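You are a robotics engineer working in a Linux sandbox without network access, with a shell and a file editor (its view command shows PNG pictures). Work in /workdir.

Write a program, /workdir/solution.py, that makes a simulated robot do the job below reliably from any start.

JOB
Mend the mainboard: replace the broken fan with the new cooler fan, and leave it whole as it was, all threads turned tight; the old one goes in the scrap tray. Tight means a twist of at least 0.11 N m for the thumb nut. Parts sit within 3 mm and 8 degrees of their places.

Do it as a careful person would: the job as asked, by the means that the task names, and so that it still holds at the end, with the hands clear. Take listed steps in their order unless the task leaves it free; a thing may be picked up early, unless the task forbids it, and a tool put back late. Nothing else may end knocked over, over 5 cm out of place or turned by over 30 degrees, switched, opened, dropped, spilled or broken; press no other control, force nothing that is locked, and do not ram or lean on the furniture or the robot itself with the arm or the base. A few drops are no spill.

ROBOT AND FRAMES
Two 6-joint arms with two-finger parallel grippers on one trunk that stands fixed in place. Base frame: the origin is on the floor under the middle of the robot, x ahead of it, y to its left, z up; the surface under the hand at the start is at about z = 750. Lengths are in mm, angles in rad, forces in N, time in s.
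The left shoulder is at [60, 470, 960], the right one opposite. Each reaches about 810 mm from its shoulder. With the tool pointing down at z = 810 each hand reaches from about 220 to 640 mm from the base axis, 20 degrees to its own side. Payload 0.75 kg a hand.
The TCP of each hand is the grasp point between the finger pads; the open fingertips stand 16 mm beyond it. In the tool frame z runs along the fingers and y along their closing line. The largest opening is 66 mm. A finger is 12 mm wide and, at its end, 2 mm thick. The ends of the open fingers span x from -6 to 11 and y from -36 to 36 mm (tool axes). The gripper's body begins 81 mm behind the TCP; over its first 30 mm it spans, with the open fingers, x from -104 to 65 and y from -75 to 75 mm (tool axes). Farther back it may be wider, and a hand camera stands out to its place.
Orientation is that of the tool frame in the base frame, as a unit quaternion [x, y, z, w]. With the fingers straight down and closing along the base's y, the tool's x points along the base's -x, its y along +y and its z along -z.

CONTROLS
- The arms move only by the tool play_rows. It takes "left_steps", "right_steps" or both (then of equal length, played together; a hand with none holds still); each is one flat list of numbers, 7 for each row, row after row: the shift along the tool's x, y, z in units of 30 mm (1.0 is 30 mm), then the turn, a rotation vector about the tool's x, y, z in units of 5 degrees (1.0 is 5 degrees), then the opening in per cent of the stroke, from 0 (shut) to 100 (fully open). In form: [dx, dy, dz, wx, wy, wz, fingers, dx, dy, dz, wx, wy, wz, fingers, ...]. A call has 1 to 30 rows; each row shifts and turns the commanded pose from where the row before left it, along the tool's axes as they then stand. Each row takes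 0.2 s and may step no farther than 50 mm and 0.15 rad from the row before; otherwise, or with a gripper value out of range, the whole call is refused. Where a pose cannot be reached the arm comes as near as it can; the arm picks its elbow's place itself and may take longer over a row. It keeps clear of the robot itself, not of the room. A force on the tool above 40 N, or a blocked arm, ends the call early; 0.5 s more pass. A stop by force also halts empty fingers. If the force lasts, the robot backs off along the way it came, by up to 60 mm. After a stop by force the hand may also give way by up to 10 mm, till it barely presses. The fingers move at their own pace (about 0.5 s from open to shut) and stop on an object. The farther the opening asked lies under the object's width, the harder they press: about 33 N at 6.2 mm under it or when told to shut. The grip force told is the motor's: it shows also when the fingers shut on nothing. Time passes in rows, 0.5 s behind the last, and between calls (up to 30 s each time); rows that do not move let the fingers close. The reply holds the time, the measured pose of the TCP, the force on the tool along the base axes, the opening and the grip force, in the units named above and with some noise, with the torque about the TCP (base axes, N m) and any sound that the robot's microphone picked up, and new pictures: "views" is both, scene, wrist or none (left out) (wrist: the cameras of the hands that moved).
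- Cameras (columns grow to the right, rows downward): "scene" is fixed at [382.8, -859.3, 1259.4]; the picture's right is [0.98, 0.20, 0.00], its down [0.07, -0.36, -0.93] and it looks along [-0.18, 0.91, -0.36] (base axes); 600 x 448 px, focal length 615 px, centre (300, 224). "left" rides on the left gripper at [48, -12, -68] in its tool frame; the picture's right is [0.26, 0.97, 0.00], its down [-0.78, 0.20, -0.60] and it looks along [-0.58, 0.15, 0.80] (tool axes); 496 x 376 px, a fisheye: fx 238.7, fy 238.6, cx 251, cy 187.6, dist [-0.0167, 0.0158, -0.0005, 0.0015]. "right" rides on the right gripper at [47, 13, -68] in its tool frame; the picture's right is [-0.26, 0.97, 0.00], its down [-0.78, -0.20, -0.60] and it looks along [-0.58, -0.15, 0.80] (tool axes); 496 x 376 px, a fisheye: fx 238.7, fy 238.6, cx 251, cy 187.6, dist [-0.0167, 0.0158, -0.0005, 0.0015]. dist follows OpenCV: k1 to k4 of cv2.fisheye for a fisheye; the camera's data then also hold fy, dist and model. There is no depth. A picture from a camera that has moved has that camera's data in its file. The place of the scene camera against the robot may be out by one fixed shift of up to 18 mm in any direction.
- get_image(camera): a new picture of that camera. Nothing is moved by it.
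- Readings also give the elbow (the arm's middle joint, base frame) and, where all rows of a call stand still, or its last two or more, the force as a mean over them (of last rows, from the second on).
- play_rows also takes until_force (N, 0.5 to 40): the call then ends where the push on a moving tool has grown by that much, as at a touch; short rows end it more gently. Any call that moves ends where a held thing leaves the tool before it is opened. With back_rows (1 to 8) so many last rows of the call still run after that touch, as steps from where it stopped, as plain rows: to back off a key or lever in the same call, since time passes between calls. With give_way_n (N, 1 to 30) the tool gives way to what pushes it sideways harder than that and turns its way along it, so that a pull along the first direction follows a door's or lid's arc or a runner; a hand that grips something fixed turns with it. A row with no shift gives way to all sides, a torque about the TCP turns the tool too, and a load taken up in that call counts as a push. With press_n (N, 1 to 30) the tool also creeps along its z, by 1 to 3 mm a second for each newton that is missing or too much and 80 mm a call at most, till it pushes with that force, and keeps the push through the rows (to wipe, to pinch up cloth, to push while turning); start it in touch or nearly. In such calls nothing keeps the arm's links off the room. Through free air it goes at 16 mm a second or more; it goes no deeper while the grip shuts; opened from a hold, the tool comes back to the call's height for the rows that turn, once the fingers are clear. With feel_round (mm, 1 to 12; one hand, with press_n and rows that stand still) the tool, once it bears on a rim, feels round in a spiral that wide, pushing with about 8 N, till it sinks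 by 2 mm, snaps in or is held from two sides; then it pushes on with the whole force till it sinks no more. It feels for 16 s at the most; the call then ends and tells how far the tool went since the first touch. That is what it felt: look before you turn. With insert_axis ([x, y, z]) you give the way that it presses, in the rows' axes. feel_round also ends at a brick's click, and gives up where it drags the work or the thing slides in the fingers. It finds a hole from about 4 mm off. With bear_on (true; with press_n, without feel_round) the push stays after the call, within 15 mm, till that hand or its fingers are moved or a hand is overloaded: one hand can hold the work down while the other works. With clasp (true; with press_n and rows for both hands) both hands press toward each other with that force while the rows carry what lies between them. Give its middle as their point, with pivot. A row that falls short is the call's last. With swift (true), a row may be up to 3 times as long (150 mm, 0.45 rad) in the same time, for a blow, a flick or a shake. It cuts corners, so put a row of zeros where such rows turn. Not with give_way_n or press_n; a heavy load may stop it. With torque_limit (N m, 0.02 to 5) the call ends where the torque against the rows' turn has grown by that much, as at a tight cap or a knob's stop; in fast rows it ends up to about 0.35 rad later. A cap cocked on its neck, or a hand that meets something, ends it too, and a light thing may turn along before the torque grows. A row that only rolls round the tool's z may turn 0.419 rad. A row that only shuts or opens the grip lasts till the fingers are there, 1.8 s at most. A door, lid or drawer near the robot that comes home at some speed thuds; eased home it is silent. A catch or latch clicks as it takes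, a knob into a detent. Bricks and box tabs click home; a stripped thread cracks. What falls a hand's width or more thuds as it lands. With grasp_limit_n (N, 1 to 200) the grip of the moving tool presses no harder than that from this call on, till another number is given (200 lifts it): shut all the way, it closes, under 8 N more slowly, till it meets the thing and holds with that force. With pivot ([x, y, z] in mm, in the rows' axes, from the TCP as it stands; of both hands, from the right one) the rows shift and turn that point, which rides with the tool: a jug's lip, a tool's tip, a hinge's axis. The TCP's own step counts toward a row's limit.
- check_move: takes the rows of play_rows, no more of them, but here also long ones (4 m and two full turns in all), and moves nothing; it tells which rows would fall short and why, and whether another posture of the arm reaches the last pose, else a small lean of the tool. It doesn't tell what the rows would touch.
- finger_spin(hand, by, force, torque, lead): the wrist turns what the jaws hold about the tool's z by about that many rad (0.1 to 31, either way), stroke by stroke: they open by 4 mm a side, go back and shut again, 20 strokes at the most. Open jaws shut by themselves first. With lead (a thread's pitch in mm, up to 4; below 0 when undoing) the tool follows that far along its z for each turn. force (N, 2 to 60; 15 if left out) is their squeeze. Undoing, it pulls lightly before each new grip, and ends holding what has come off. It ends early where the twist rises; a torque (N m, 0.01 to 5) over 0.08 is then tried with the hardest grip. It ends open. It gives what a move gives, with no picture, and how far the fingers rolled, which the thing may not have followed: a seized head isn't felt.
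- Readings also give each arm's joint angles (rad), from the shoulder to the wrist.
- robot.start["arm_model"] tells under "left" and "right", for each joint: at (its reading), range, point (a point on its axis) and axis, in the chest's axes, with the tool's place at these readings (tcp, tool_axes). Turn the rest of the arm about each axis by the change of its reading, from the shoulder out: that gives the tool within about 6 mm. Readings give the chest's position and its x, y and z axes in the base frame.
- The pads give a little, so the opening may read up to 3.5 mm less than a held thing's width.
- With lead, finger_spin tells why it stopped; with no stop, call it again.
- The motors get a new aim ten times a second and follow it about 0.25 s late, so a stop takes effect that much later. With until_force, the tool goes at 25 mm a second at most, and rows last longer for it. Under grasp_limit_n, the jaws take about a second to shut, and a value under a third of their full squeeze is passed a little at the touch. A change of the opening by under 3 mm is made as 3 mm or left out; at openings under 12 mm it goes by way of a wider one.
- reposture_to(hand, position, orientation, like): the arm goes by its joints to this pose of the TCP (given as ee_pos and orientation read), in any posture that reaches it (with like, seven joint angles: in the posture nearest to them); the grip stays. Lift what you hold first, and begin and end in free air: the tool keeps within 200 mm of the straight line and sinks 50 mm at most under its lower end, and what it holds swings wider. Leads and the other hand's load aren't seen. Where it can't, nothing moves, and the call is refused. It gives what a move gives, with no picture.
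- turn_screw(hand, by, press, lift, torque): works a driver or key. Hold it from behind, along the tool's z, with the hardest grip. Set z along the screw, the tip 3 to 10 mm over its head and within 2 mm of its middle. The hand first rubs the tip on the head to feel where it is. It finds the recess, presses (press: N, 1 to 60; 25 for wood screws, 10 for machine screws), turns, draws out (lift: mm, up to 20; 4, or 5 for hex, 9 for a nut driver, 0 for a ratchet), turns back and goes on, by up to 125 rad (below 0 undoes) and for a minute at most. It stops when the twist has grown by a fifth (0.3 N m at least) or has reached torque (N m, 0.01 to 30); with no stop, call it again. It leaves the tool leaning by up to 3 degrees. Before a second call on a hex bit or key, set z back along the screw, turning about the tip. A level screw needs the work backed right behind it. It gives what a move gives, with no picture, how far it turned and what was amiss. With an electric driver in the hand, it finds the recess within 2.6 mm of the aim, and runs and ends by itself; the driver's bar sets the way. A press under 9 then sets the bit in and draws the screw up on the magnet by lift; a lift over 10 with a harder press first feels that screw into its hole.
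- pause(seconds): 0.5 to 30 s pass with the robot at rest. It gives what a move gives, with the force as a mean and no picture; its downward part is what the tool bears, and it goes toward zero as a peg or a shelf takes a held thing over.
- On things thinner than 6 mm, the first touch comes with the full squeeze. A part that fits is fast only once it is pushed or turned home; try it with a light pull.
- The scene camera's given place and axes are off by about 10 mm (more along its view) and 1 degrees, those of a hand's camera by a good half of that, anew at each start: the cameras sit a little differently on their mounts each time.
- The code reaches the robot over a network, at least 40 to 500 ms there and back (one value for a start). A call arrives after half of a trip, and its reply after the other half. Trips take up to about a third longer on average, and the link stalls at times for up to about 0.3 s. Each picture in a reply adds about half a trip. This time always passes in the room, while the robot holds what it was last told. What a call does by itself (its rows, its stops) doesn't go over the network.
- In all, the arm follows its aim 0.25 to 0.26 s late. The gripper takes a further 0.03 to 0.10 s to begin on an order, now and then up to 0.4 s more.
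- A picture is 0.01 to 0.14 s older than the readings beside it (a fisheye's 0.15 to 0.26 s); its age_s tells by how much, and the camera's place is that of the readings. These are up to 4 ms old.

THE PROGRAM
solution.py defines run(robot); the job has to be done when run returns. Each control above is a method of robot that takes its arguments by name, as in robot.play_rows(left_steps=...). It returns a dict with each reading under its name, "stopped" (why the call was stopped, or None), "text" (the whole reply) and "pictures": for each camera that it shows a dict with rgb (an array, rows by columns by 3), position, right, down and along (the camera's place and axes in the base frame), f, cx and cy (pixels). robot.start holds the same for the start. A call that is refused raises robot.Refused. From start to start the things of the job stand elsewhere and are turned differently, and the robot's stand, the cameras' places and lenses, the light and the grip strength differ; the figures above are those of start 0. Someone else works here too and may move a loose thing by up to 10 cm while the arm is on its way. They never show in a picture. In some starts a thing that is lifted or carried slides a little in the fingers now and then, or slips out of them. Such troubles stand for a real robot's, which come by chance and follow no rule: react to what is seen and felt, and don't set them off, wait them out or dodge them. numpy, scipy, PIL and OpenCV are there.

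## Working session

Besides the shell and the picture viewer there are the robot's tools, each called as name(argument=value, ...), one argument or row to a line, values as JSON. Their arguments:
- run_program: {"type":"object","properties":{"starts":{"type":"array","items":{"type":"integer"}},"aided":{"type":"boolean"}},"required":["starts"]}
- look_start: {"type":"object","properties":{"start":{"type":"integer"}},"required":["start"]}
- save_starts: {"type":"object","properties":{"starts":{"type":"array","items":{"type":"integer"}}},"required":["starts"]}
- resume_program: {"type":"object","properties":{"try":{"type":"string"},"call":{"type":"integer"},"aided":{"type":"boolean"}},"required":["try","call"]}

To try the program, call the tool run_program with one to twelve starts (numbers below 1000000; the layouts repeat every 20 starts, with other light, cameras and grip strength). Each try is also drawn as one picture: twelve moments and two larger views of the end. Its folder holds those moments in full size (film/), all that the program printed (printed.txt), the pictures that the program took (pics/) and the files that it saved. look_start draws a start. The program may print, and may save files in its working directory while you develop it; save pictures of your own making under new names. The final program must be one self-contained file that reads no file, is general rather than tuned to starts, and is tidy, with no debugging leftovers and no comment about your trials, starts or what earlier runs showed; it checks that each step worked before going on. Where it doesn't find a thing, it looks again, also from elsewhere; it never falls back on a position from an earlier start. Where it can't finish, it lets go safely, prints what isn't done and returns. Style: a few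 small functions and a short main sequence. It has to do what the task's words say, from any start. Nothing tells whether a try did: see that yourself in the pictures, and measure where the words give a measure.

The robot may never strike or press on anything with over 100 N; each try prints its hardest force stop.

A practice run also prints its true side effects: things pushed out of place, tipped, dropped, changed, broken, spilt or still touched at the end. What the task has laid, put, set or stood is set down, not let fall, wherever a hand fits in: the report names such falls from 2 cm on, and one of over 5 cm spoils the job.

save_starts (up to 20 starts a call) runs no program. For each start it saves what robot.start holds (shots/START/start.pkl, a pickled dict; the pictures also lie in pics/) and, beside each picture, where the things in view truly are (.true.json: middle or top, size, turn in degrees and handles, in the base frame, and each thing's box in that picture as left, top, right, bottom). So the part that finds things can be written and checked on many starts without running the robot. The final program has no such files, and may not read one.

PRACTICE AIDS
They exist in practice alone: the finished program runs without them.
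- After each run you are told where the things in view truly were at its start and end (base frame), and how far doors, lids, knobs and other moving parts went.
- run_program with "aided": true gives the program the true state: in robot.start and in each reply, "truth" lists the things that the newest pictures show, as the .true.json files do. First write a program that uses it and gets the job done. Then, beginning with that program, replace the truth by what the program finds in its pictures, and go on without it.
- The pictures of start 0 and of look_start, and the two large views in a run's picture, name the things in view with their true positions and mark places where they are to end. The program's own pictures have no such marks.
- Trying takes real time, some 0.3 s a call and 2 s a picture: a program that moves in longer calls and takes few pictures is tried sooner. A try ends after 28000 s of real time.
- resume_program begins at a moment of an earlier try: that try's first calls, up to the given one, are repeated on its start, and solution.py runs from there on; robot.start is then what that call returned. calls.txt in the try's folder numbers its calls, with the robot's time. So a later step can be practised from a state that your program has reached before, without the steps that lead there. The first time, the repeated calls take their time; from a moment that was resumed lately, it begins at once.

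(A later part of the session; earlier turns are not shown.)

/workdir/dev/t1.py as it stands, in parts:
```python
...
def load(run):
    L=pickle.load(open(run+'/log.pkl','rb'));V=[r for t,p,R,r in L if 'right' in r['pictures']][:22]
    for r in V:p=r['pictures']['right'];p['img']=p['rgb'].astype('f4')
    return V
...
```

```bash
cd /workdir; cat dev/vis.py; cat dev/geo.py
```

```text
import cv2
import numpy as np
from scipy.ndimage import gaussian_filter1d
from scipy.spatial.transform import Rotation
inv = np.linalg.inv
def pose(p=(0, 0, 0), turn=(0, 0, 0)):
    T = np.eye(4)
    T[:3, :3], T[:3, 3] = Rotation.from_rotvec(turn).as_matrix(), p
    return T
def coords(T):
    return np.r_[T[:3, 3], Rotation.from_matrix(T[:3, :3]).as_rotvec()]
def apply(T, points):
    return np.asarray(points, float) @ T[:3, :3].T + T[:3, 3]
def project(pic, P):
    r = np.hypot(P[..., 0], P[..., 1]) + 1e-9
    a = np.arctan2(r, P[..., 2])
    s = a * np.polyval([*pic["dist"][::-1], 1], a * a) / r
    return np.stack([pic["cx"] + pic["f"] * s * P[..., 0], pic["cy"] + pic["fy"] * s * P[..., 1]], -1)
def sample(image, uv):
    return cv2.remap(image, uv[..., 0].astype("f4"), uv[..., 1].astype("f4"), cv2.INTER_LINEAR)

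def prism(x, y, hx, hy, r, foot, top, tint, step=2.5):
    """rows: x, y, nx, ny, foot, top, tint(3), ridge"""
    rows = []
    for k in range(4):
        n = np.array([np.cos(k * np.pi / 2), np.sin(k * np.pi / 2)]); t = np.array([-n[1], n[0]])
        out, half = abs(n) @ (hx, hy), abs(t) @ (hx, hy) - r
        m = round(2 * half / step)
        for s in np.linspace(-half, half, m + 2)[1:-1]:
            rows.append([*(out * n + s * t), *n])
        m = max(2, round(r * 1.6 / step)) if r else 0
        for a in (np.arange(m) + .5) * np.pi / 2 / max(m,1):
            d = np.cos(a) * n + np.sin(a) * t
            rows.append([*((out - r) * n + half * t + r * d), *d])
    rows = np.array(rows) + (x, y, 0, 0)
    return np.c_[rows, np.tile([foot, top, *(np.array(tint) / np.linalg.norm(tint)), 0], (len(rows), 1))]
def stripe(a,b,z,tint,n=20):
    a,b=np.array(a,float),np.array(b,float);t=(b-a)/np.linalg.norm(b-a)
    return np.c_[np.linspace(a,b,n),np.tile([-t[1],t[0],z,z,*(np.array(tint) / np.linalg.norm(tint)),1],(n,1))]
def outline(shape, eye):
    front = ((eye[:2] - shape[:, :2]) * shape[:, 2:4]).sum(1) > 0
    P = np.c_[shape[:, :2], np.where(front, shape[:, 4], shape[:, 5])]
    ok = ~np.isnan(P[:, 2])
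    return P[ok], np.c_[-shape[:, 3], shape[:, 2], 0 * front][ok], shape[ok, 6:9], shape[ok, 9]>0
def find_edges(pic, T, P, D, tint, ridge, reach, hidden):
    uv = project(pic, apply(T, P))
    t = project(pic, apply(T, P + .1 * D)) - uv
    t /= np.linalg.norm(t, axis=1, keepdims=True)
    n = np.c_[-t[:, 1], t[:, 0]]
    s = np.arange(-reach - 3, reach + 3.1, .5)
    line = uv[:, None] + s[:, None] * n[:, None]
    profile = (sum(sample(pic["img"], line + k * t[:, None]) for k in (-1, 0, 1)) * tint[:, None]).sum(2) / 3
    e = np.where(ridge[:, None], -6 * gaussian_filter1d(profile, 2, order=2), -2 * gaussian_filter1d(profile, 1.4, order=1))
    peak = (e > np.roll(e, 1, 1)) & (e >= np.roll(e, -1, 1)) & (abs(s) <= reach)
    score = peak * e * np.exp(-.5 * (s / reach) ** 2)
    i, j = np.arange(len(P)), score.argmax(1)
    a, b, c = e[i, j - 1], e[i, j], e[i, j + 1]
    shift = s[j] + .25 * (a - c) / np.minimum(a - 2 * b + c, -1e-6)
    shown = sample(hidden, uv[:, None])[:, 0] == 0
    shown &= (uv>3).all(1)&(uv<(492,372)).all(1)&(np.hypot(*(uv-(248,188)).T)<242)
    return uv + shift[:, None] * n, n, shown, shown & (score[i, j] > 2.5)
def align(pic, T0, model, sigma, reaches, hidden):
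    """T0: object in camera."""
    x = np.zeros(6)
    at = lambda x: T0 @ pose(x[:3], x[3:])
    h = np.array([.05] * 3 + [5e-4] * 3)
    for reach in reaches:
        P, D, tint, ridge = model(inv(at(x))[:3, 3])
        uv, n, shown, ok = find_edges(pic, at(x), P, D, tint, ridge, reach, hidden)
        miss = lambda x: ((project(pic, apply(at(x), P[ok])) - uv[ok]) * n[ok]).sum(1)
        J = np.stack([(miss(x + d) - miss(x - d)) for d in np.diag(h)], 1) / (2 * h)
        r0, x0 = miss(x), x.copy()
        for k in np.geomspace(reach/1.5, reach / 5, 6):
            r = r0 + J @ (x - x0)
            w = 1 / (1 + (r / k) ** 2) ** 2 / (reach / 3) ** 2
            H = J.T @ (w[:, None] * J) + np.diag(1 / np.square(sigma))
            x = x - np.linalg.solve(H, J.T @ (w * r) + x / np.square(sigma))
    good=np.zeros(len(P),bool);good[ok]=abs(miss(x)) < .7
    pic['dbg']=(project(pic, apply(at(x), P)),shown,good,H)
    return at(x), good.sum() / max(shown.sum(), 30)
def cover(pic, mask, T, P, grow=2):
    hull = cv2.convexHull(project(pic, apply(T, P)).round().astype("i4"))
    cv2.fillConvexPoly(mask, hull, 255)
    cv2.polylines(mask, [hull], True, 255, 2*grow+1)
def corners(shape):
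    return np.vstack([np.c_[shape[:,:2],shape[:,4]],np.c_[shape[:,:2],shape[:,5]]])
def draw(pic,s=2,im=None):
    if im is None: im=cv2.resize(pic['rgb'],None,fx=s,fy=s,interpolation=cv2.INTER_CUBIC)
    for u,a,b in zip(*pic['dbg'][:3]):
        if abs(u).max()<2000: cv2.circle(im,tuple(np.round((u+.5)*s-.5).astype(int).tolist()),1,(255,0,255) if b else (255,255,0) if a else (0,255,255),-1)
    return im
nan=np.nan
BRIGHT=(1,.5,1);GOLD=(1,.7,-.3)
def board_parts():
    L={'mat':(.1,0,94.8,99.75,0,nan,8.1,(-1,0,1)),'pcb':(.2,0,84.8,84.8,0,16.7,17.4,(-1,-.4,-1)),
    'c1':(-54.75,-34.95,8.9,8.9,0,17.6,19.1,(.5,-1,.3)),'c2':(-53.25,25.4,4.4,4.4,0,17.6,19.1,(.5,-1,.3)),'c3':(-52.8,52.9,6.95,6.95,0,17.6,19.1,(.5,-1,.3)),
    'bat':(-51.8,0,10.6,10.6,10.6,nan,21.7,BRIGHT),'atx':(-3.95,-77.9,26.1,5.05,0,nan,30.8,BRIGHT),
    'io1':(74.9,-56,11.1,7,0,47.6,47.6,BRIGHT),'io2':(74.9,-24,11.1,16,0,30.6,30.6,BRIGHT),'io3':(74.9,9.9,11.1,9,0,45.6,45.6,BRIGHT),'io4':(74.9,34.9,11.1,9,0,45.6,45.6,BRIGHT),'io5':(74.9,57.9,11.1,8,0,33.6,33.6,BRIGHT)}
    for x in (-67.2,55.6):
        for y in (-65.9,-55.9):L['l%d%d'%(x,y)]=(x,y,2.75,2.8,0,nan,27.7,BRIGHT)
    for i in range(6):L['cap%d'%i]=(-26+12.48*i,61.9,3.35,3.35,3.35,26.5,26.5,BRIGHT)
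    return L
def make_board(L,S=((-72,28.6),(-65.9,23.75),(-55.9,23.75))):
    return np.vstack([prism(*m,step=5 if m[2]>50 else 3) for m in L.values()]+[stripe((S[0][0],-16),(S[0][0],66),S[0][1],GOLD),stripe((-60,S[1][0]),(50,S[1][0]),S[1][1],GOLD),stripe((-60,S[2][0]),(50,S[2][0]),S[2][1],GOLD)])
BOARD=make_board(board_parts())
RED=(1,-.7,-.5)
NUTS=np.vstack([prism(-20,20,9.1,9.1,9.1,nan,115.6,RED,1.5),prism(20,-20,9.1,9.1,9.1,nan,115.6,RED,1.5),prism(-20,20,2.05,2.05,2.05,115.6,115.6,(-1,0,0),1),prism(20,-20,2.05,2.05,2.05,115.6,115.6,(-1,0,0),1)])
FINGER=np.array([(6,0,16),(-4,0,16),(6,2,16),(-4,2,16),(25,0,-38),(25,14,-38),(-25,0,-50),(32,0,-48),(32,18,-48),(-25,14,-50),(16,8,-11),(-14,0,-17)],float)
def finger_mask(pic,X,w):
    m=np.zeros(pic['rgb'].shape[:2],'u1')
    for s in (1,-1): cover(pic,m,inv(X),(FINGER+(0,w/2,0))*(1,s,1),3)
    return m
import numpy as np, cv2, pickle
from scipy.spatial.transform import Rotation as Rot
from scipy.optimize import least_squares
np.set_printoptions(precision=2, suppress=True, linewidth=170)
def pose(p=(0,0,0),R=np.eye(3)):
    T=np.eye(4);T[:3,:3]=R;T[:3,3]=p;return T
def twist(v): return pose(v[:3],Rot.from_rotvec(v[3:6]).as_matrix())
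def untwist(T): return np.r_[T[:3,3],Rot.from_matrix(T[:3,:3]).as_rotvec()]
def show(T): v=untwist(T);return np.r_[v[:3],np.degrees(v[3:])]
inv=np.linalg.inv
def apply(T,P): return P@T[:3,:3].T+T[:3,3]
def yawT(p,deg): return pose(p,Rot.from_euler('z',deg,degrees=True).as_matrix())
def campose(pic):
    return pose(pic['position'],Rot.from_matrix(np.c_[pic['right'],pic['down'],pic['along']]).as_matrix())
def toolpose(r,side): return pose(r[side+'_ee_pos'],Rot.from_quat(r[side+'_orientation']).as_matrix())
def proj(pic,P):
    r=np.hypot(P[...,0],P[...,1])+1e-9;th=np.arctan2(r,P[...,2]);k=pic['dist'];t2=th*th
    s=th*(1+t2*(k[0]+t2*(k[1]+t2*(k[2]+t2*k[3]))))/r
    return np.stack([pic['cx']+pic['f']*s*P[...,0],pic['cy']+pic['fy']*s*P[...,1]],-1)
def rays(pic,uv):
    x=(uv[...,0]-pic['cx'])/pic['f'];y=(uv[...,1]-pic['cy'])/pic['fy'];d=np.hypot(x,y)+1e-9;th=d.copy();k=pic['dist']
    for _ in range(6):
        t2=th*th;th=d/(1+t2*(k[0]+t2*(k[1]+t2*(k[2]+t2*k[3]))))
    return np.stack([np.sin(th)*x/d,np.sin(th)*y/d,np.cos(th)],-1)
def sample(img,uv):
    return cv2.remap(img,uv[...,0].astype('f4'),uv[...,1].astype('f4'),cv2.INTER_LINEAR)
def ortho(pic,C,z,half=110,res=5,c=(0,0)):
    g=(np.arange(2*half*res)+.5)/res-half
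    P=np.stack([*np.meshgrid(g+c[0],g+c[1],indexing='ij'),np.full((len(g),)*2,z)],-1)
    return sample(pic['rgb'],proj(pic,apply(inv(C),P)))
```

```bash
cd /workdir; cat dev/base0.py; cat solution.py | tail -80; cat dev/k1.py; cat dev/k2.py; cat dev/j1.py
```

```text
import numpy as np, pickle, os, time
from scipy.spatial.transform import Rotation as Rot
np.set_printoptions(precision=2, suppress=True, linewidth=160)
DOWN=np.diag([-1.,1,-1])
LOG=[]
class Arm:
    def __init__(s,robot,side):
        s.robot=robot;s.side=side;s.take(robot.start);s.cp=s.p.copy();s.cR=s.R.copy();s.g=100
    def take(s,r):
        s.r=r;s.p=np.array(r[s.side+'_ee_pos']);s.R=Rot.from_quat(r[s.side+'_orientation']).as_matrix()
    def go(s,p=None,R=None,g=None,step=30,views=None,hold=0,tag='',**kw):
        p=s.cp if p is None else np.array(p,float);R=s.cR if R is None else R
        if g is not None:s.g=g
        rv=Rot.from_matrix(s.cR.T@R).as_rotvec()
        n=max(1,int(np.ceil(np.linalg.norm(p-s.cp)/step)),int(np.ceil(np.linalg.norm(rv)/.12)))
        rows=[];d=(p-s.cp)/n;Q=s.cR
        for i in range(n):
            rows+=[*(Q.T@d/30),*(np.degrees(rv/n)/5),s.g];Q=Q@Rot.from_rotvec(rv/n).as_matrix()
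        rows+=[0,0,0,0,0,0,s.g]*hold
        if views:kw['views']=views
        r=s.robot.play_rows(**{s.side+'_steps':[float(x) for x in rows]},**kw)
        s.cp=p;s.cR=R;s.take(r);LOG.append((tag,s.cp.copy(),s.cR.copy(),r))
        print(tag,'t',r['t'],'cmd',s.cp,'err',s.p-s.cp,np.degrees(Rot.from_matrix(s.R@s.cR.T).as_rotvec()),'F',r[s.side+'_contact_force'],r[s.side+'_gripper_width'],r['stopped'])
        return r
def yawR(a): return Rot.from_euler('z',a,degrees=True).as_matrix()@DOWN
import numpy as np, pickle, os, time
from scipy.spatial.transform import Rotation as Rot
np.set_printoptions(precision=2, suppress=True, linewidth=160)
DOWN=np.diag([-1.,1,-1])
LOG=[]
class Arm:
    def __init__(s,robot,side):
        s.robot=robot;s.side=side;s.take(robot.start);s.cp=s.p.copy();s.cR=s.R.copy();s.g=100
    def take(s,r):
        s.r=r;s.p=np.array(r[s.side+'_ee_pos']);s.R=Rot.from_quat(r[s.side+'_orientation']).as_matrix()
    def go(s,p=None,R=None,g=None,step=30,views=None,hold=0,tag='',**kw):
        p=s.cp if p is None else np.array(p,float);R=s.cR if R is None else R
        if g is not None:s.g=g
        rv=Rot.from_matrix(s.cR.T@R).as_rotvec()
        n=max(1,int(np.ceil(np.linalg.norm(p-s.cp)/step)),int(np.ceil(np.linalg.norm(rv)/.12)))
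        rows=[];d=(p-s.cp)/n;Q=s.cR
        for i in range(n):
            rows+=[*(Q.T@d/30),*(np.degrees(rv/n)/5),s.g];Q=Q@Rot.from_rotvec(rv/n).as_matrix()
        rows+=[0,0,0,0,0,0,s.g]*hold
        if views:kw['views']=views
        r=s.robot.play_rows(**{s.side+'_steps':[float(x) for x in rows]},**kw)
        s.cp=p;s.cR=R;s.take(r);LOG.append((tag,s.cp.copy(),s.cR.copy(),r))

        return r
def yawR(a): return Rot.from_euler('z',a,degrees=True).as_matrix()@DOWN
JI=[0,1,3,4,5,6]
def pose(p=(0, 0, 0), turn=(0, 0, 0)):
    T = np.eye(4)
    T[:3, :3], T[:3, 3] = Rot.from_rotvec(turn).as_matrix(), p
    return T
def fk(m,q):
    T=pose((0,0,960))
    for j,a in zip(JI,q):
        ax=np.array(m['axis'][j]);ax/=np.linalg.norm(ax);p=np.array(m['point'][j])
        T=T@pose(p)@pose(turn=ax*(a-m['at'][j]))@pose(-p)
    E=np.eye(4);E[:3,3]=m['tcp'];E[:3,:3]=Rot.from_matrix(np.array(m['tool_axes']).T).as_matrix()
    return T@E
def run(robot):
    T={t['name']:t for t in robot.start['truth']}
    c=np.array(T['mainboard']['centre']);yaw=T['mainboard']['yaw']+90
    A=Arm(robot,'right');L=Arm(robot,'left')
    L.go([330,300,1000],DOWN)
    Rb=Rot.from_euler('z',yaw,degrees=True).as_matrix()
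    A.go([c[0],c[1],1000],yawR(yaw))
    for (x,y,z,a,lean) in [(0,0,930,0,0),(-40,0,910,0,0),(0,0,920,0,25),(0,0,920,90,0),(0,-50,920,90,20),(0,0,920,170,0),(0,0,920,60,0),(-10,0,920,0,0)]:
        p=np.array([c[0],c[1],z])+Rb@[x,y,0]
        A.go(p,yawR(yaw+a)@Rot.from_euler('y',lean,degrees=True).as_matrix(),hold=3,views='wrist',tag='v')
    m=robot.start['arm_model']['right'];q0=np.array(A.r['right_joint angles'])[JI]
    T0=np.eye(4);T0[:3,:3]=A.cR;T0[:3,3]=A.cp;K=np.linalg.inv(fk(m,q0))@T0
    seq=[0,0,0,0,10,20,30,32,34,36,38,40,40,40,30,25,20,18,16,14,12,10,0,-10,-10,-10,-10,0,5,10,12,14,16,18,20,20,20]
    for s in seq:
        T=fk(m,q0+s*.001*np.array([1,-1,1,1,-1,1]))@K
        A.go(T[:3,3],T[:3,:3],tag=('q',s))
    A.go([c[0]+30,c[1]-200,900],DOWN)
    for g in (100,76,27): A.go(g=g,hold=4,views='wrist',tag='g')
    pickle.dump(LOG,open('log.pkl','wb'))
from t1 import *
from scipy.optimize import least_squares
L,S,Ts=pickle.load(open('b4.pkl','rb'))
JI=[0,1,3,4,5,6]
def chain(m,q):
    T=pose((0,0,960));out=[]
    for j,a in zip(JI,q):
        ax=np.array(m['axis'][j]);ax/=np.linalg.norm(ax);p=np.array(m['point'][j])
        out.append((apply(T,p),T[:3,:3]@ax))
        T=T@pose(p)@pose(turn=ax*(a-m['at'][j]))@pose(-p)
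    E=np.eye(4);E[:3,3]=m['tcp'];E[:3,:3]=Rotation.from_matrix(np.array(m['tool_axes']).T).as_matrix()
    return T@E,out
if __name__=='__main__':
  for g,(run,s,B0) in enumerate((('003_start8',8,yawT([322,-256,750],-17)),('003_start11',11,yawT([328,-119,750],9)))):
    m=pickle.load(open(f'../shots/{s}/start.pkl','rb'))['arm_model']['right'];V=load('../runs/'+run)
    q=np.array([r['right_joint angles'] for r in V])[:,JI];Tr=[toolpose(r,'right') for r in V]
    X0=inv(Tr[0])@campose(V[0]['pictures']['right'])
    print('fk err',np.abs([coords(inv(chain(m,a)[0])@t)*[1,1,1,57,57,57] for a,t in zip(q,Tr)]).max(0))
    tau=[]
    for a,t in zip(q,Tr):
        T,ax=chain(m,a);coms=[(.8,(ax[1][0]+ax[2][0])/2,1),(.8,(ax[2][0]+ax[4][0])/2,2),(.9,apply(T,(-10,0,-110)),5)]
        tau.append([sum(np.cross(c-p,[0,0,-9.81*w])@d/1000 for w,c,k in coms if k>=j) for j,(p,d) in enumerate(ax)])
    tau=np.array(tau)
    def res(x,sag):
        r=[]
        for a,t,ta,Tb in zip(q,Tr,tau,Ts[22*g:]):
            P=chain(m,a+x[:6]+sag*x[15:21]*ta)[0]@inv(chain(m,a)[0])@t
            Q=B0@pose((*x[12:14],0),(0,0,x[14]))@inv(Tb)@inv(pose(x[6:9],x[9:12])@X0)
            r.append(np.r_[Q[:3,3]-P[:3,3],coords(Q@inv(P))[3:]*100])
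        return np.array(r)
    for sag in (0,1):
        sol=least_squares(lambda x:np.r_[res(x,sag).ravel(),x[12:14]/.3*.3,x[14]/.005*.3,x[9:12]/.01*.3,x[15:]/.1*.3],np.zeros(21),loss='soft_l1',f_scale=.5);x=sol.x
        print(run,'offs',np.degrees(x[:6]),'X',x[6:9],np.degrees(x[9:12]),'B',x[12:14],np.degrees(x[14]),'sag deg/Nm',np.degrees(x[15:]));r=res(x,sag)*[1,1,1,.57,.57,.57];print(' rms',r.std(0))
    print(np.c_[r,tau[:,1:]])
    pickle.dump(pose(x[6:9],x[9:12])@X0,open(f'X{s}.pkl','wb'))
from k1 import *
runs={'003_start8':(8,322,-256,-17),'003_start11':(11,328,-119,9),'004_start0':(0,288,-144,0),'004_start21':(1,326,-135,-5),'004_start25':(5,396,-343,-6),'004_start34':(14,331,-149,-13)}
def lens(p,xi):
    q=dict(p);q['f']=p['f']+xi[0];q['fy']=p['fy']+xi[0];q['cx']=p['cx']+xi[1];q['cy']=p['cy']+xi[2];q['dist']=p['dist']+[xi[3]*.01,0,0,0];return q
if __name__=='__main__':
  OUT={}
  for run,(s,bx,by,ba) in runs.items():
    B=yawT([bx,by,750],ba);Lg=pickle.load(open(f'../runs/{run}/log.pkl','rb'));V=[r for t,p,R,r in Lg if 'right' in r['pictures'] and t!='g']
    rs=np.random.default_rng(0);E=None;data=[]
    for r in V:
        pic=r['pictures']['right'];pic['img']=pic['rgb'].astype('f4');T=inv(B)@toolpose(r,'right');C0=inv(B)@campose(pic);X=inv(T)@C0;best=(0,0)
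        for k in range(100):
            e=rs.normal(size=6)*[6,6,6,.08,.08,.05] if E is None else E+(k>0)*rs.normal(size=6)*[3,3,3,.02,.02,.01]
            a=track(pic,X,66,pose(T[:3,3]+e[:3],e[3:])@pose(-T[:3,3])@C0,[15,15,15,.1,.1,.1],(14,10,7,5,3,2),BOARD)
            if a[1]>best[1]:best=a
            if best[1]>.7:break
        Tb=best[0];Tt=inv(Tb)@inv(X);E=np.r_[Tt[:3,3]-T[:3,3],coords(Tt@inv(T))[3:]]
        m=finger_mask(pic,X,66);m2=m.copy();cover(pic,m2,Tb,corners(prism(0,0,31,31,1,18,47.6,RED)));cover(pic,m2,Tb,corners(prism(0,0,25,25,3,47.6,115,RED)))
        d=[]
        for sh,mm in ((BOARD,m2),(NUTS,m)):
            P,D,tint,ridge=outline(sh,inv(Tb)[:3,3]);uv,n,_,ok=find_edges(pic,Tb,P,D,tint,ridge,2,mm);d.append((P[ok],uv[ok],n[ok]))
        data.append((pic,Tb,*[np.vstack(a) for a in zip(*d)],best[1]))
    from scipy.sparse import lil_matrix
    def f(x):return np.hstack([((project(lens(p,x[:4]),apply(T@pose(x[4+6*i:][:3],x[7+6*i:][:3]*.01),P))-uv)*n).sum(1) for i,(p,T,P,uv,n,_) in enumerate(data)])
    sp=lil_matrix((sum(len(d[2]) for d in data),4+6*len(data)));k=0
    for i,d in enumerate(data):sp[k:k+len(d[2]),:4]=1;sp[k:k+len(d[2]),4+6*i:10+6*i]=1;k+=len(d[2])
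    x=np.zeros(sp.shape[1])
    for it in range(8):
        r=f(x);J=np.stack([(f(x+1e-3*e)-r)/1e-3 for e in np.eye(len(x))],1) if it<1 else J;w=1/(1+(r/.4)**2)**2;x-=np.linalg.solve(J.T@(w[:,None]*J),J.T@(w*r))
    Ts=[d[1]@pose(x[4+6*i:][:3],x[7+6*i:][:3]*.01) for i,d in enumerate(data)];xi=x[:4]
    print(run,'lens',xi,'scores',np.array([d[5] for d in data[:8]]),'med',np.median(abs(f(x))).round(3))
    m=pickle.load(open(f'../shots/{s}/start.pkl','rb'))['arm_model']['right']
    q=np.array([r['right_joint angles'] for r in V])[:,JI];Tr=[toolpose(r,'right') for r in V]
    X0=pose((47.3,12.6,-67.8),np.radians([-25.64,-33.31,100.82]))
    def res(x):
        r=[]
        for a,t,Tb in zip(q,Tr,Ts):
            P=chain(m,a+x[:6])[0]@inv(chain(m,a)[0])@t
            Q=B@pose((*x[12:14],x[15]),(0,0,x[14]))@inv(Tb)@inv(pose(x[6:9],x[9:12])@X0)
            r.append(np.r_[Q[:3,3]-P[:3,3],coords(Q@inv(P))[3:]*100])
        return np.array(r)
    x=least_squares(lambda x:np.r_[res(x).ravel(),x[12:14]/3*.3,x[15]/3*.3,x[14]/.005*.3,x[9:12]/.01*.3],np.zeros(16),loss='soft_l1',f_scale=.5).x
    print('   offs',np.degrees(x[:6]),'X',x[6:9],np.degrees(x[9:12]),'B',x[[12,13,15]],np.degrees(x[14]).round(2),' rms',(res(x)*[1,1,1,.57,.57,.57]).std(0))
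    OUT[run]=(xi,pose(x[6:9],x[9:12])@X0)
  pickle.dump(OUT,open('k2.pkl','wb'))
from k1 import *
def ik(m,T,q):
    q=np.array(q,float)
    for _ in range(5):
        F,ax=chain(m,q);J=np.array([np.r_[np.cross(d,F[:3,3]-p),d] for p,d in ax]).T
        q+=np.linalg.solve(J,np.r_[T[:3,3]-F[:3,3],coords(T@inv(F))[3:]])
    return q,J
cols=[]
for s in (0,21,34):
    L=pickle.load(open(f'../runs/004_start{s}/log.pkl','rb'));m=pickle.load(open(f'../shots/{s%20}/start.pkl','rb'))['arm_model']['right']
    R=[l for l in L if l[0][:1]==('q',)];rows=[];tau=[]
    for t,p,Q,r in R:
        q=np.array(r['right_joint angles'])[JI];qc,J=ik(m,geo.pose(p,Q),q);qr=ik(m,toolpose(r,'right'),q)[0]
        rows.append(np.r_[t[1],(qc-qr)*1000*[1,-1,1,1,-1,1]]);tau.append(J.T@np.r_[np.array(r['right_contact_force'])/1000,r['right_ft_torque']]*[1,-1,1,1,-1,1])
    rows=np.array(rows);tau=np.array(tau);cols.append(rows if not cols else rows[:,1:])
    print([np.polyfit(rows[:,1+j]/1000,tau[:,j],1).round(2) for j in range(6)])
np.set_printoptions(precision=1);print(np.hstack(cols))
```

View /workdir/start0/pics/000_scene.png

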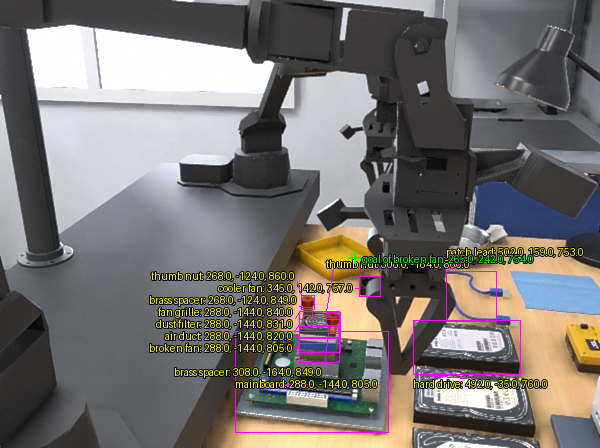

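```bash
cd /workdir; cat dev/f1.py; cat dev/t1.py; cat mont.py; cat shots/0/pics/000_scene.true.json 2>/dev/null | head -c 3500; ls shots/0 shots/0/pics runs/004_start0 runs/004_start0/pics
```

```text
from k2 import *
O=pickle.load(open('k2.pkl','rb'));XI=np.array([.55,.55,1.15,-.08])
def finger(v,w):
    xa,xc,xd,ta,xe,te,yi=v
    P=[];D=[]
    for s in (1,-1):
        for a,b,n in (((xe,te,-30),(xa,ta,16),24),((xa,yi,16),(xc,yi,16),8),((xc,yi,16),(xd,yi,-30),24)):
            a=(np.array(a)+(0,w/2,0))*(1,s,1);b=(np.array(b)+(0,w/2,0))*(1,s,1)
            P.append(np.linspace(a,b,n+4)[2:-2]);D.append(np.tile(s*(b-a)/np.linalg.norm(b-a),(n,1)))
    P=np.vstack(P);return P,np.vstack(D),np.tile([-.58,-.58,-.58],(len(P),1)),np.zeros(len(P),bool)
if __name__=='__main__':
  views=[];Xs=[]
  for g,run in enumerate(runs):
    Lg=pickle.load(open(f'../runs/{run}/log.pkl','rb'));Xs.append(O[run][1])
    G=[r for t,p,R,r in Lg if t=='g'];V=[r for t,p,R,r in Lg if 'right' in r['pictures'] and r['right_gripper_width']>65]
    for r in G:
        if r['right_gripper_width']<30:continue
        p=lens(r['pictures']['right'],O[run][0]);p['img']=p['rgb'].astype('f4')
        if r['right_gripper_width']>65:p['img']=np.mean([v['pictures']['right']['rgb'] for v in V],0).astype('f4');p['rgb']=p['img'].astype('u1')
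        views.append((p,g,r['right_gripper_width']))
  v=np.array([6,-4,-19,1,25,10,0.]);x=np.zeros(6*len(Xs));Z=np.zeros((376,496),'u1')
  XX=lambda x,g:pose(x[6*g:][:3],x[6*g+3:][:3]*.01)@Xs[g]
  for rng in (14,10,6,4,2,2):
    ms=[find_edges(p,inv(XX(x,g)),*finger(v,w),rng,Z) for p,g,w in views]
    def f(y):return np.hstack([((project(p,apply(inv(XX(y[7:],g)),finger(y[:7],w)[0]))-m[0])*m[1]).sum(1)[m[3]]/3 for (p,g,w),m in zip(views,ms)]+[y[7:]*np.tile([1,1,.3,2,2,2],len(Xs))*.3,[(y[3]-1)*.1]])
    s=least_squares(f,np.r_[v,x],loss='soft_l1',f_scale=rng/15);v=s.x[:7];x=s.x[7:];print(v,np.median(abs(s.fun))*3)
  print(x.reshape(-1,6))
  ims=[]
  for p,g,w in views:
    T,sc=align(p,inv(XX(x,g)),lambda e:finger(v,w),[10,10,10,.01,.01,.01],(2,2),Z);print(g,w,'%.2f'%sc,geo.show(inv(T)@inv(Xs[g])),np.sqrt(np.diag(inv(p['dbg'][3])))[:3]*.3);ims.append(draw(p)[160:560,200:900])
  cv2.imwrite('../v/z.png',np.vstack([np.hstack([ims[i] for i in r]) for r in ((0,1),(6,7))])[...,::-1])
from vis import *
import geo,pickle,sys,time
from geo import campose,toolpose,yawT,rays
def red_blobs(pic):
    I=cv2.GaussianBlur(pic['img'],(0,0),1);m=(I[...,0]>1.9*np.maximum(I[...,1],I[...,2]))&(I[...,0]>45)
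    n,l,st,c=cv2.connectedComponentsWithStats(m.astype('u1'));o=np.argsort(-st[1:,4])+1
    return c[o],st[o,4]
def track(pic,X,w,C,sig,reaches,shape):
    m=finger_mask(pic,X,w);T=inv(C)
    if len(shape)>len(BOARD):
        pass
    m2=m.copy();cover(pic,m2,T,corners(prism(0,0,31,31,1,18,47.6,RED)));cover(pic,m2,T,corners(prism(0,0,25,25,3,47.6,93.6,RED)))
    for s in (1,-1):cover(pic,m2,T,corners(prism(-20*s,20*s,9,9,9,93,115.6,RED)))
    return align(pic,T,lambda e:outline(shape,e),sig,reaches,m2)
def load(run):
    L=pickle.load(open(run+'/log.pkl','rb'));V=[r for t,p,R,r in L if 'right' in r['pictures']][:22]
    for r in V:p=r['pictures']['right'];p['img']=p['rgb'].astype('f4')
    return V
if __name__=='__main__':
  out={}
  for run,B in (('003_start8',yawT([322,-256,750],-17)),('003_start11',yawT([328,-119,750],9))):
    V=load('../runs/'+run);rs=np.random.default_rng(0);E=None;ims=[]
    for i,r in enumerate(V):
        pic=r['pictures']['right'];T=inv(B)@toolpose(r,'right');C0=inv(B)@campose(pic);X=inv(T)@C0
        best=(0,0);t0=time.time()
        for k in range(200 if E is None else 30):
            e=rs.normal(size=6)*[6,6,6,.08,.08,.05] if E is None else E+(k>0)*rs.normal(size=6)*[3,3,3,.02,.02,.01]
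            C=pose(T[:3,3]+e[:3],e[3:])@pose(-T[:3,3])@C0
            a=track(pic,X,66,C,[15,15,15,.1,.1,.1],(14,10,7,5,3,2),BOARD)
            if a[1]>best[1]:best=a
            if best[1]>.7:break
        a=track(pic,X,66,inv(best[0]),[15,15,15,.1,.1,.1],(2,1.5,1.5),BOARD);C=inv(a[0]);Tt=C@inv(X);H=pic['dbg'][3]
        ims.append(draw(pic))
        E=np.r_[Tt[:3,3]-T[:3,3],coords(Tt@inv(T))[3:]]
        Tn,sn=align(pic,a[0],lambda e:outline(NUTS,e),[2,2,1e-3,1e-5,1e-5,1e-5],(3,2,1.5),finger_mask(pic,X,66))
        ims[-1]=draw(pic,im=ims[-1])
        print(i,k,'%.2f'%a[1],pic['dbg'][2].sum(),E[:3],np.degrees(E[3:]),'nuts',(C@Tn)[:2,3],'%.2f'%sn,'%.2f'%((time.time()-t0)/(k+1)))
        out[run,i]=C
    cv2.imwrite('../v/%s.png'%('z' if '8' in run else 'y'),np.vstack([np.hstack([ims[i][:560,200:900] for i in r]) for r in ((2,6),(9,17))])[...,::-1])
  pickle.dump(out,open('t1.pkl','wb'))
import sys
from PIL import Image,ImageDraw
def mont(files,out,cols=3,scale=1.0,crop=None):
    ims=[]
    for f in files:
        im=Image.open(f).convert('RGB')
        if crop: im=im.crop(crop)
        im=im.resize((int(im.width*scale),int(im.height*scale)),Image.LANCZOS)
        ImageDraw.Draw(im).text((3,3),f.split('/')[-1],fill=(255,0,255))
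        ims.append(im)
    w=max(i.width for i in ims);h=max(i.height for i in ims)
    M=Image.new('RGB',(w*min(cols,len(ims)),h*((len(ims)+cols-1)//cols)))
    for k,i in enumerate(ims):M.paste(i,(w*(k%cols),h*(k//cols)))
    M.save(out)
if __name__=='__main__':
    import argparse
    a=argparse.ArgumentParser();a.add_argument('files',nargs='+');a.add_argument('-o',default='/workdir/v/z.png');a.add_argument('-c',type=int,default=3);a.add_argument('-s',type=float,default=1);a.add_argument('--crop')
    a=a.parse_args();mont(a.files,a.o,a.c,a.s,tuple(map(int,a.crop.split(','))) if a.crop else None)
{"time_s": 0.0, "things": [{"name": "mainboard", "centre": [288.0, -144.0, 805.0], "size": [200.0, 190.0, 111.0], "yaw": -90.0, "tilt": 0, "foot_top_z": [750.0, 861.0], "box": [235, 331, 388, 432]}, {"name": "cooler fan", "centre": [345.0, 142.0, 757.0], "size": [50.0, 50.0, 15.0], "yaw": -86.0, "tilt": 0, "foot_top_z": [750.0, 765.0], "box": [359, 276, 380, 296]}, {"name": "air duct", "centre": [288.0, -144.0, 820.0], "size": [50.0, 50.0, 14.0], "yaw": -90.0, "tilt": 0, "foot_top_z": [813.0, 827.0], "box": [299, 326, 340, 352]}, {"name": "dust filter", "centre": [288.0, -144.0, 831.0], "size": [50.0, 50.0, 9.0], "yaw": -90.0, "tilt": 0, "foot_top_z": [827.0, 836.0], "box": [299, 319, 340, 343]}, {"name": "fan grille", "centre": [288.0, -144.0, 840.0], "size": [50.0, 50.0, 8.0], "yaw": -90.0, "tilt": 0, "foot_top_z": [836.0, 844.0], "box": [299, 311, 339, 337]}, {"name": "brass spacer", "centre": [268.0, -124.0, 849.0], "size": [13.0, 13.0, 10.0], "yaw": -90.0, "tilt": 0, "foot_top_z": [844.0, 854.0], "box": [303, 307, 312, 315]}, {"name": "brass spacer", "centre": [308.0, -164.0, 849.0], "size": [13.0, 13.0, 10.0], "yaw": -90.0, "tilt": 0, "foot_top_z": [844.0, 854.0], "box":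 [328, 325, 338, 333]}, {"name": "thumb nut", "centre": [268.0, -124.0, 860.0], "size": [18.0, 18.0, 12.0], "yaw": -90.0, "tilt": 0, "foot_top_z": [854.0, 866.0], "box": [301, 295, 314, 309]}, {"name": "thumb nut", "centre": [308.0, -164.0, 860.0], "size": [18.0, 18.0, 12.0], "yaw": -90.0, "tilt": 0, "foot_top_z": [854.0, 866.0], "box": [326, 312, 340, 326]}, {"name": "broken fan", "centre": [288.0, -144.0, 805.0], "size": [50.0, 50.0, 15.0], "yaw": -90.0, "tilt": 0, "foot_top_z": [798.0, 813.0], "box": [299, 338, 339, 362]}, {"name": "scrap", "top": [265.0, 242.0, 754.0], "size": [124.0, 114.0], "yaw": 133.0}, {"name": "hard drive", "centre": [492.0, -35.0, 760.0], "size": [102.0, 147.0, 20.0], "yaw": -88.0, "tilt": 0, "foot_top_z": [750.0, 770.0], "box": [413, 320, 520, 374]}, {"name": "cross screwdriver", "centre": [435.0, -455.0, 765.0], "size": [204.0, 34.0, 31.0], "yaw": -86.0, "tilt": 0, "foot_top_z": [750.0, 781.0], "handles": [[431.0, -399.0, 765.0]]}, {"name": "usb stick", "centre": [500.0, -470.0, 754.0], "size": [58.0, 18.0, 9.0], "yaw": -80.0, "tilt": 0, "foot_top_z": [750.0, 759.0]}, {"name": "dock erase button", "centre": [559.0, -475.0, 777.0], "handles": [[559.0, -475.0, 778.0]], "moves": "slides", "axis": [0.0, 0.0, -1.0], "now": -0.0, "shut_open": [0.0, 2.0]}, {"name": "patch lead", "centre": [502.0, 159.0, 753.0], "corners": [[551.0, 60.0, 756.0], [518.0, 231.0, 753.0], [466.0, 224.0, 753.0], [508.0, 67.0, 753.0]], "top_z": 756.0, "box": [446, 271, 496, 321]}]}runs/004_start0:
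calls.txt
film
film.png
log.pkl
pics
printed.txt
solution.py

runs/004_start0/pics:
000_left.json
000_left.png
000_right.json
000_right.png
000_scene.json
000_scene.png
004_right.json
004_right.png
005_right.json
005_right.png
006_right.json
006_right.png
008_right.json
008_right.png
009_right.json
009_right.png
011_right.json
011_right.png
012_right.json
012_right.png
014_right.json
014_right.png
059_right.json
059_right.png
060_right.json
060_right.png
061_right.json
061_right.png

shots/0:
pics
start.pkl

shots/0/pics:
000_left.json
000_left.png
000_left.true.json
000_right.json
000_right.png
000_right.true.json
000_scene.json
000_scene.png
000_scene.true.json
```

```bash
cd /workdir; python3 mont.py runs/004_start0/pics/00{4,5,6}_right.png runs/004_start0/pics/0{59,60,61}_right.png -c 3
```

```text
(no output)
```

View /workdir/v/z.png

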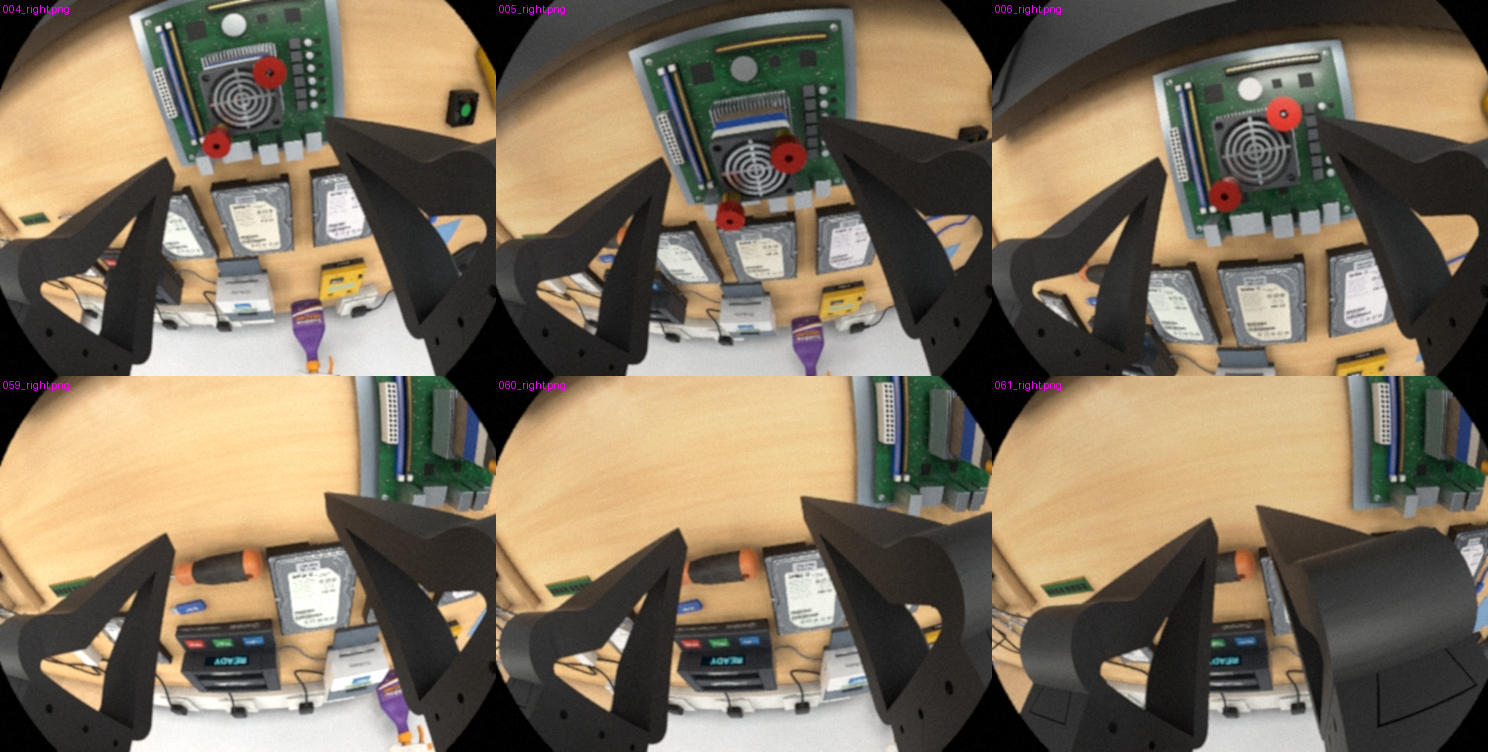

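```bash
cd /workdir/dev; python3 f1.py; python3 k2.py; cat ../runs/004_start0/calls.txt | head -20 | cut -c1-200; python3 -c "
import pickle,json
s=pickle.load(open('../shots/0/start.pkl','rb'));print(s['arm_model']);print(s['text'][:1500]);print({k:v for k,v in s['pictures']['right'].items() if k!='rgb'})"
```

```text
[ 6.89 -3.24 -9.1   0.58 18.93 14.68  1.46] 0.3645425963333436
[  6.82  -4.39 -10.63   0.84  18.56  14.67   1.52] 0.23239089099014323
[  6.71  -4.47 -10.7    1.06  18.56  14.64   1.55] 0.21924596314702682
[  6.66  -4.48 -10.68   1.19  18.54  14.72   1.54] 0.21986051468931858
[  6.66  -4.45 -10.68   1.28  18.46  15.04   1.54] 0.20299923306516074
[  6.61  -4.55 -10.82   1.28  18.35  15.16   1.6 ] 0.19518290951126877
[[ 0.04 -0.45 -4.51 -3.25  0.14 -1.14]
 [ 0.08 -0.4  -5.03 -3.33  0.48 -1.25]
 [-0.03 -0.45 -4.27 -3.29 -1.58 -0.66]
 [-0.15 -0.39 -4.37 -2.56 -0.26 -1.53]
 [ 0.   -0.46 -4.74 -3.02 -0.18 -2.34]
 [ 0.04 -0.46 -4.23 -3.34  0.49 -0.51]]
0 66.1 0.92 [-0.01 -0.46 -4.28 -1.77 -0.26 -0.62] [0.03 0.03 0.07]
0 49.9 0.87 [ 0.21 -0.23 -5.06 -1.89  0.05 -0.54] [0.03 0.03 0.06]
0 33.1 0.65 [ 0.37 -0.54 -5.28 -1.72  0.44 -0.86] [0.08 0.04 0.19]
1 66.0 1.00 [ 0.1  -0.54 -5.   -2.07 -0.15 -0.87] [0.03 0.02 0.06]
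1 50.0 0.82 [ 0.42 -0.02 -5.99 -1.83  0.28 -0.46] [0.03 0.03 0.08]
1 33.0 0.66 [-0.22 -0.78 -4.26 -1.58  0.65 -1.12] [0.09 0.04 0.2 ]
2 65.9 0.96 [-0.11 -0.48 -4.02 -1.82 -1.1  -0.39] [0.02 0.02 0.06]
2 50.0 0.92 [ 0.18 -0.27 -4.95 -1.96 -0.81 -0.38] [0.03 0.03 0.07]
3 66.1 0.88 [-0.43 -0.12 -3.63 -0.84 -0.26 -0.46] [0.02 0.03 0.06]
3 50.1 0.95 [-0.03 -0.37 -4.7  -1.68  0.06 -1.03] [0.02 0.02 0.05]
4 66.0 1.00 [ 0.01 -0.57 -4.73 -1.9  -0.42 -1.48] [0.02 0.02 0.05]
4 50.0 0.84 [ 0.36 -0.01 -5.81 -1.45  0.07 -0.97] [0.03 0.03 0.07]
5 66.0 1.00 [ 0.08 -0.59 -4.24 -2.15  0.07 -0.49] [0.03 0.02 0.06]
5 50.0 0.81 [ 0.19 -0.23 -4.68 -1.66  0.51 -0.05] [0.04 0.04 0.11]
003_start8 lens [ 0.79  0.56  1.27 -0.06] scores [0.91 0.89 0.92 0.89 0.89 0.91 0.87 0.92] med 0.1
   offs [ 2.64  0.16  0.2  -8.16 -0.24  2.04] X [ 2.07  1.74 -2.91] [ 0.15 -0.83 -0.01] B [ 1.66 -5.1   1.01] 0.19  rms [0.29 0.39 0.47 0.17 0.12 0.06]
003_start11 lens [ 0.7   0.72  0.78 -0.11] scores [0.93 0.89 0.88 0.86 0.91 0.92 0.9  0.92] med 0.093
   offs [-0.01 -0.28  0.48 -1.59  1.31 -2.13] X [ 7.28  3.84 -7.27] [-0.57 -0.35 -0.01] B [-4.55 -3.21  0.24] -0.03  rms [0.13 0.11 0.2  0.06 0.05 0.06]
004_start0 lens [ 0.29  0.89  1.32 -0.  ] scores [0.89 0.9  0.85 0.81 0.83 0.89 0.84 0.88] med 0.155
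   offs [ 0.6  -0.18  0.41 -2.21 -1.35 -3.06] X [-3.93  1.41 -1.86] [-0.05 -0.22 -0.02] B [ 3.76 -3.27  1.43] 0.3  rms [0.19 0.09 0.18 0.07 0.08 0.05]
004_start21 lens [ 0.74  0.58  1.26 -0.1 ] scores [0.89 0.95 0.9  0.83 0.83 0.95 0.88 0.91] med 0.138
   offs [-0.08 -0.18  0.28 -0.1   0.05  0.07] X [-0.19 -2.24  6.97] [ 0.36 -0.26 -0.  ] B [-0.83 -0.52  0.85] -0.03  rms [0.14 0.15 0.18 0.07 0.07 0.05]
004_start25 lens [ 0.03  0.34  0.79 -0.11] scores [0.88 0.93 0.88 0.86 0.87 0.93 0.87 0.9 ] med 0.136
   offs [ 0.96  0.15 -0.27 -2.36  0.27 -2.6 ] X [ 4.11  1.89 -6.41] [-0.25 -0.77  0.01] B [-0.52  0.09  0.6 ] -0.02  rms [0.16 0.17 0.14 0.05 0.07 0.03]
004_start34 lens [ 0.7   0.29  1.54 -0.09] scores [0.89 0.93 0.85 0.82 0.82 0.9  0.81 0.86] med 0.106
   offs [ 1.41  0.18  0.1  -5.19  0.58  4.02] X [10.1   2.66 -9.69] [-0.01 -0.39 -0.01] B [ 0.16 -6.25  1.98] 0.13  rms [0.14 0.15 0.26 0.07 0.09 0.05]
1 2.6 s play_rows
2 5.5 s play_rows
3 7.3 s play_rows
4 8.9 s play_rows
5 10.9 s play_rows
6 14.9 s play_rows
7 16.8 s play_rows
8 20.4 s play_rows
9 24.8 s play_rows
10 27.8 s play_rows
11 28.6 s play_rows
12 29.4 s play_rows
13 30.2 s play_rows
14 30.9 s play_rows
15 31.7 s play_rows
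16 32.5 s play_rows
17 33.3 s play_rows
18 34.1 s play_rows
19 34.9 s play_rows
20 35.6 s play_rows
{'left': {'at': [0.99554, 0.72571, 0.0, 0.68975, 0.00035, 1.74585, 0.99047], 'range': [[-3.05433, 3.05433], [-1.81514, 1.22173], [0.0, 0.0], [0.03491, 3.10669], [-3.05433, 3.05433], [-1.8326, 2.19911], [-3.05433, 3.05433]], 'point': [[60.0, 470.0, -48.1], [60.0, 470.0, 0.0], [60.0, 470.0, 0.0], [192.6, 265.6, 184.9], [300.0, 99.8, 215.8], [353.8, 16.9, 231.3], [352.6, 18.6, 126.6]], 'axis': [[0.0, 0.0, -1.0], [0.8391, 0.544, 0.0], [0.0, 0.0, 0.0], [0.8391, 0.544, 0.0], [-0.5375, 0.829, -0.1547], [0.8391, 0.544, -0.0004], [0.0111, -0.0164, 0.9998]], 'slides': [False, False, False, False, False, False, False], 'tcp': [351.7, 20.1, 31.6], 'tool_axes': [[-0.9999, 0.0044, 0.0104], [0.0045, 0.9999, 0.0163], [-0.0103, 0.0164, -0.9998]]}, 'right': {'at': [0.00227, -0.0665, 0.0, 1.73276, -0.00262, 1.49069, 0.00297], 'range': [[-3.05433, 3.05433], [-1.81514, 1.22173], [0.0, 0.0], [0.03491, 3.10669], [-3.05433, 3.05433], [-1.8326, 2.19911], [-3.05433, 3.05433]], 'point': [[60.0, -470.0, -48.0], [60.0, -470.0, 0.0], [60.0, -470.0, 0.0], [99.5, -469.9, 303.3], [298.6, -469.5, 284.2], [398.1, -469.2, 274.7], [396.5, -469.5, 169.9]], 'axis': [[0.0, 0.0, 1.0], [-0.0022, 1.0, 0.0], [0.0, 0.0, 0.0], [-0.0022, 1.0, 0.0], [0.9954, 0.0022, -0.0954], [-0.0025, 1.0, -0.0025], [-0.0154, -0.0026, -0.9999]], 'slides': [False, False, False, False, False, False, False], 'tcp': [395.1, -469.8, 75.0], 'tool_axes': [[-0.9999, 0.0013, 0.0146], [0.0013, 1.0, -0.0026], [-0.0146, -0.0026, -0.9999]]}}
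t: 0.0
left_ee_pos: [351.8, 20.1, 991.7]
left_orientation: [0.002, 1.0, 0.008, -0.005]
left_contact_force: [1.4, -1.1, 1.0]
left_ft_torque: [0.02, 0.03, 0.06]
left_gripper_width: 65.9
left_grip_force: 0.1
left_joint angles: [0.995, 0.726, 0.0, 0.689, 0.0, 1.745, 0.99]
left_elbow: [193.1, 266.1, 1144.9]
right_ee_pos: [395.1, -469.6, 1034.7]
right_orientation: [0.001, 1.0, -0.001, -0.007]
right_contact_force: [-0.2, -0.6, -0.3]
right_ft_torque: [0.0, 0.01, 0.0]
right_gripper_width: 65.9
right_grip_force: 0.1
right_joint angles: [0.002, -0.066, 0.0, 1.733, -0.002, 1.491, 0.003]
right_elbow: [99.2, -469.9, 1263.1]
chest position: [-0.0, -0.0, 959.9]
chest axes: [[1.0, 0.0, 0.0], [0.0, 1.0, 0.0], [0.0, 0.0, 1.0]]
{'position': array([ 349.1, -456.4, 1103.5]), 'right': array([ 0.2551,  0.9669, -0.0049]), 'down': array([ 0.7845, -0.204 ,  0.5856]), 'along': array([ 0.5653, -0.1532, -0.8105]), 'f': 238.7, 'cx': 251.0, 'cy': 187.6, 'fy': 238.6, 'dist': array([-0.0167,  0.0158, -0.0005,  0.0015]), 'model': 'fisheye', 'age_s': 0.2}
```

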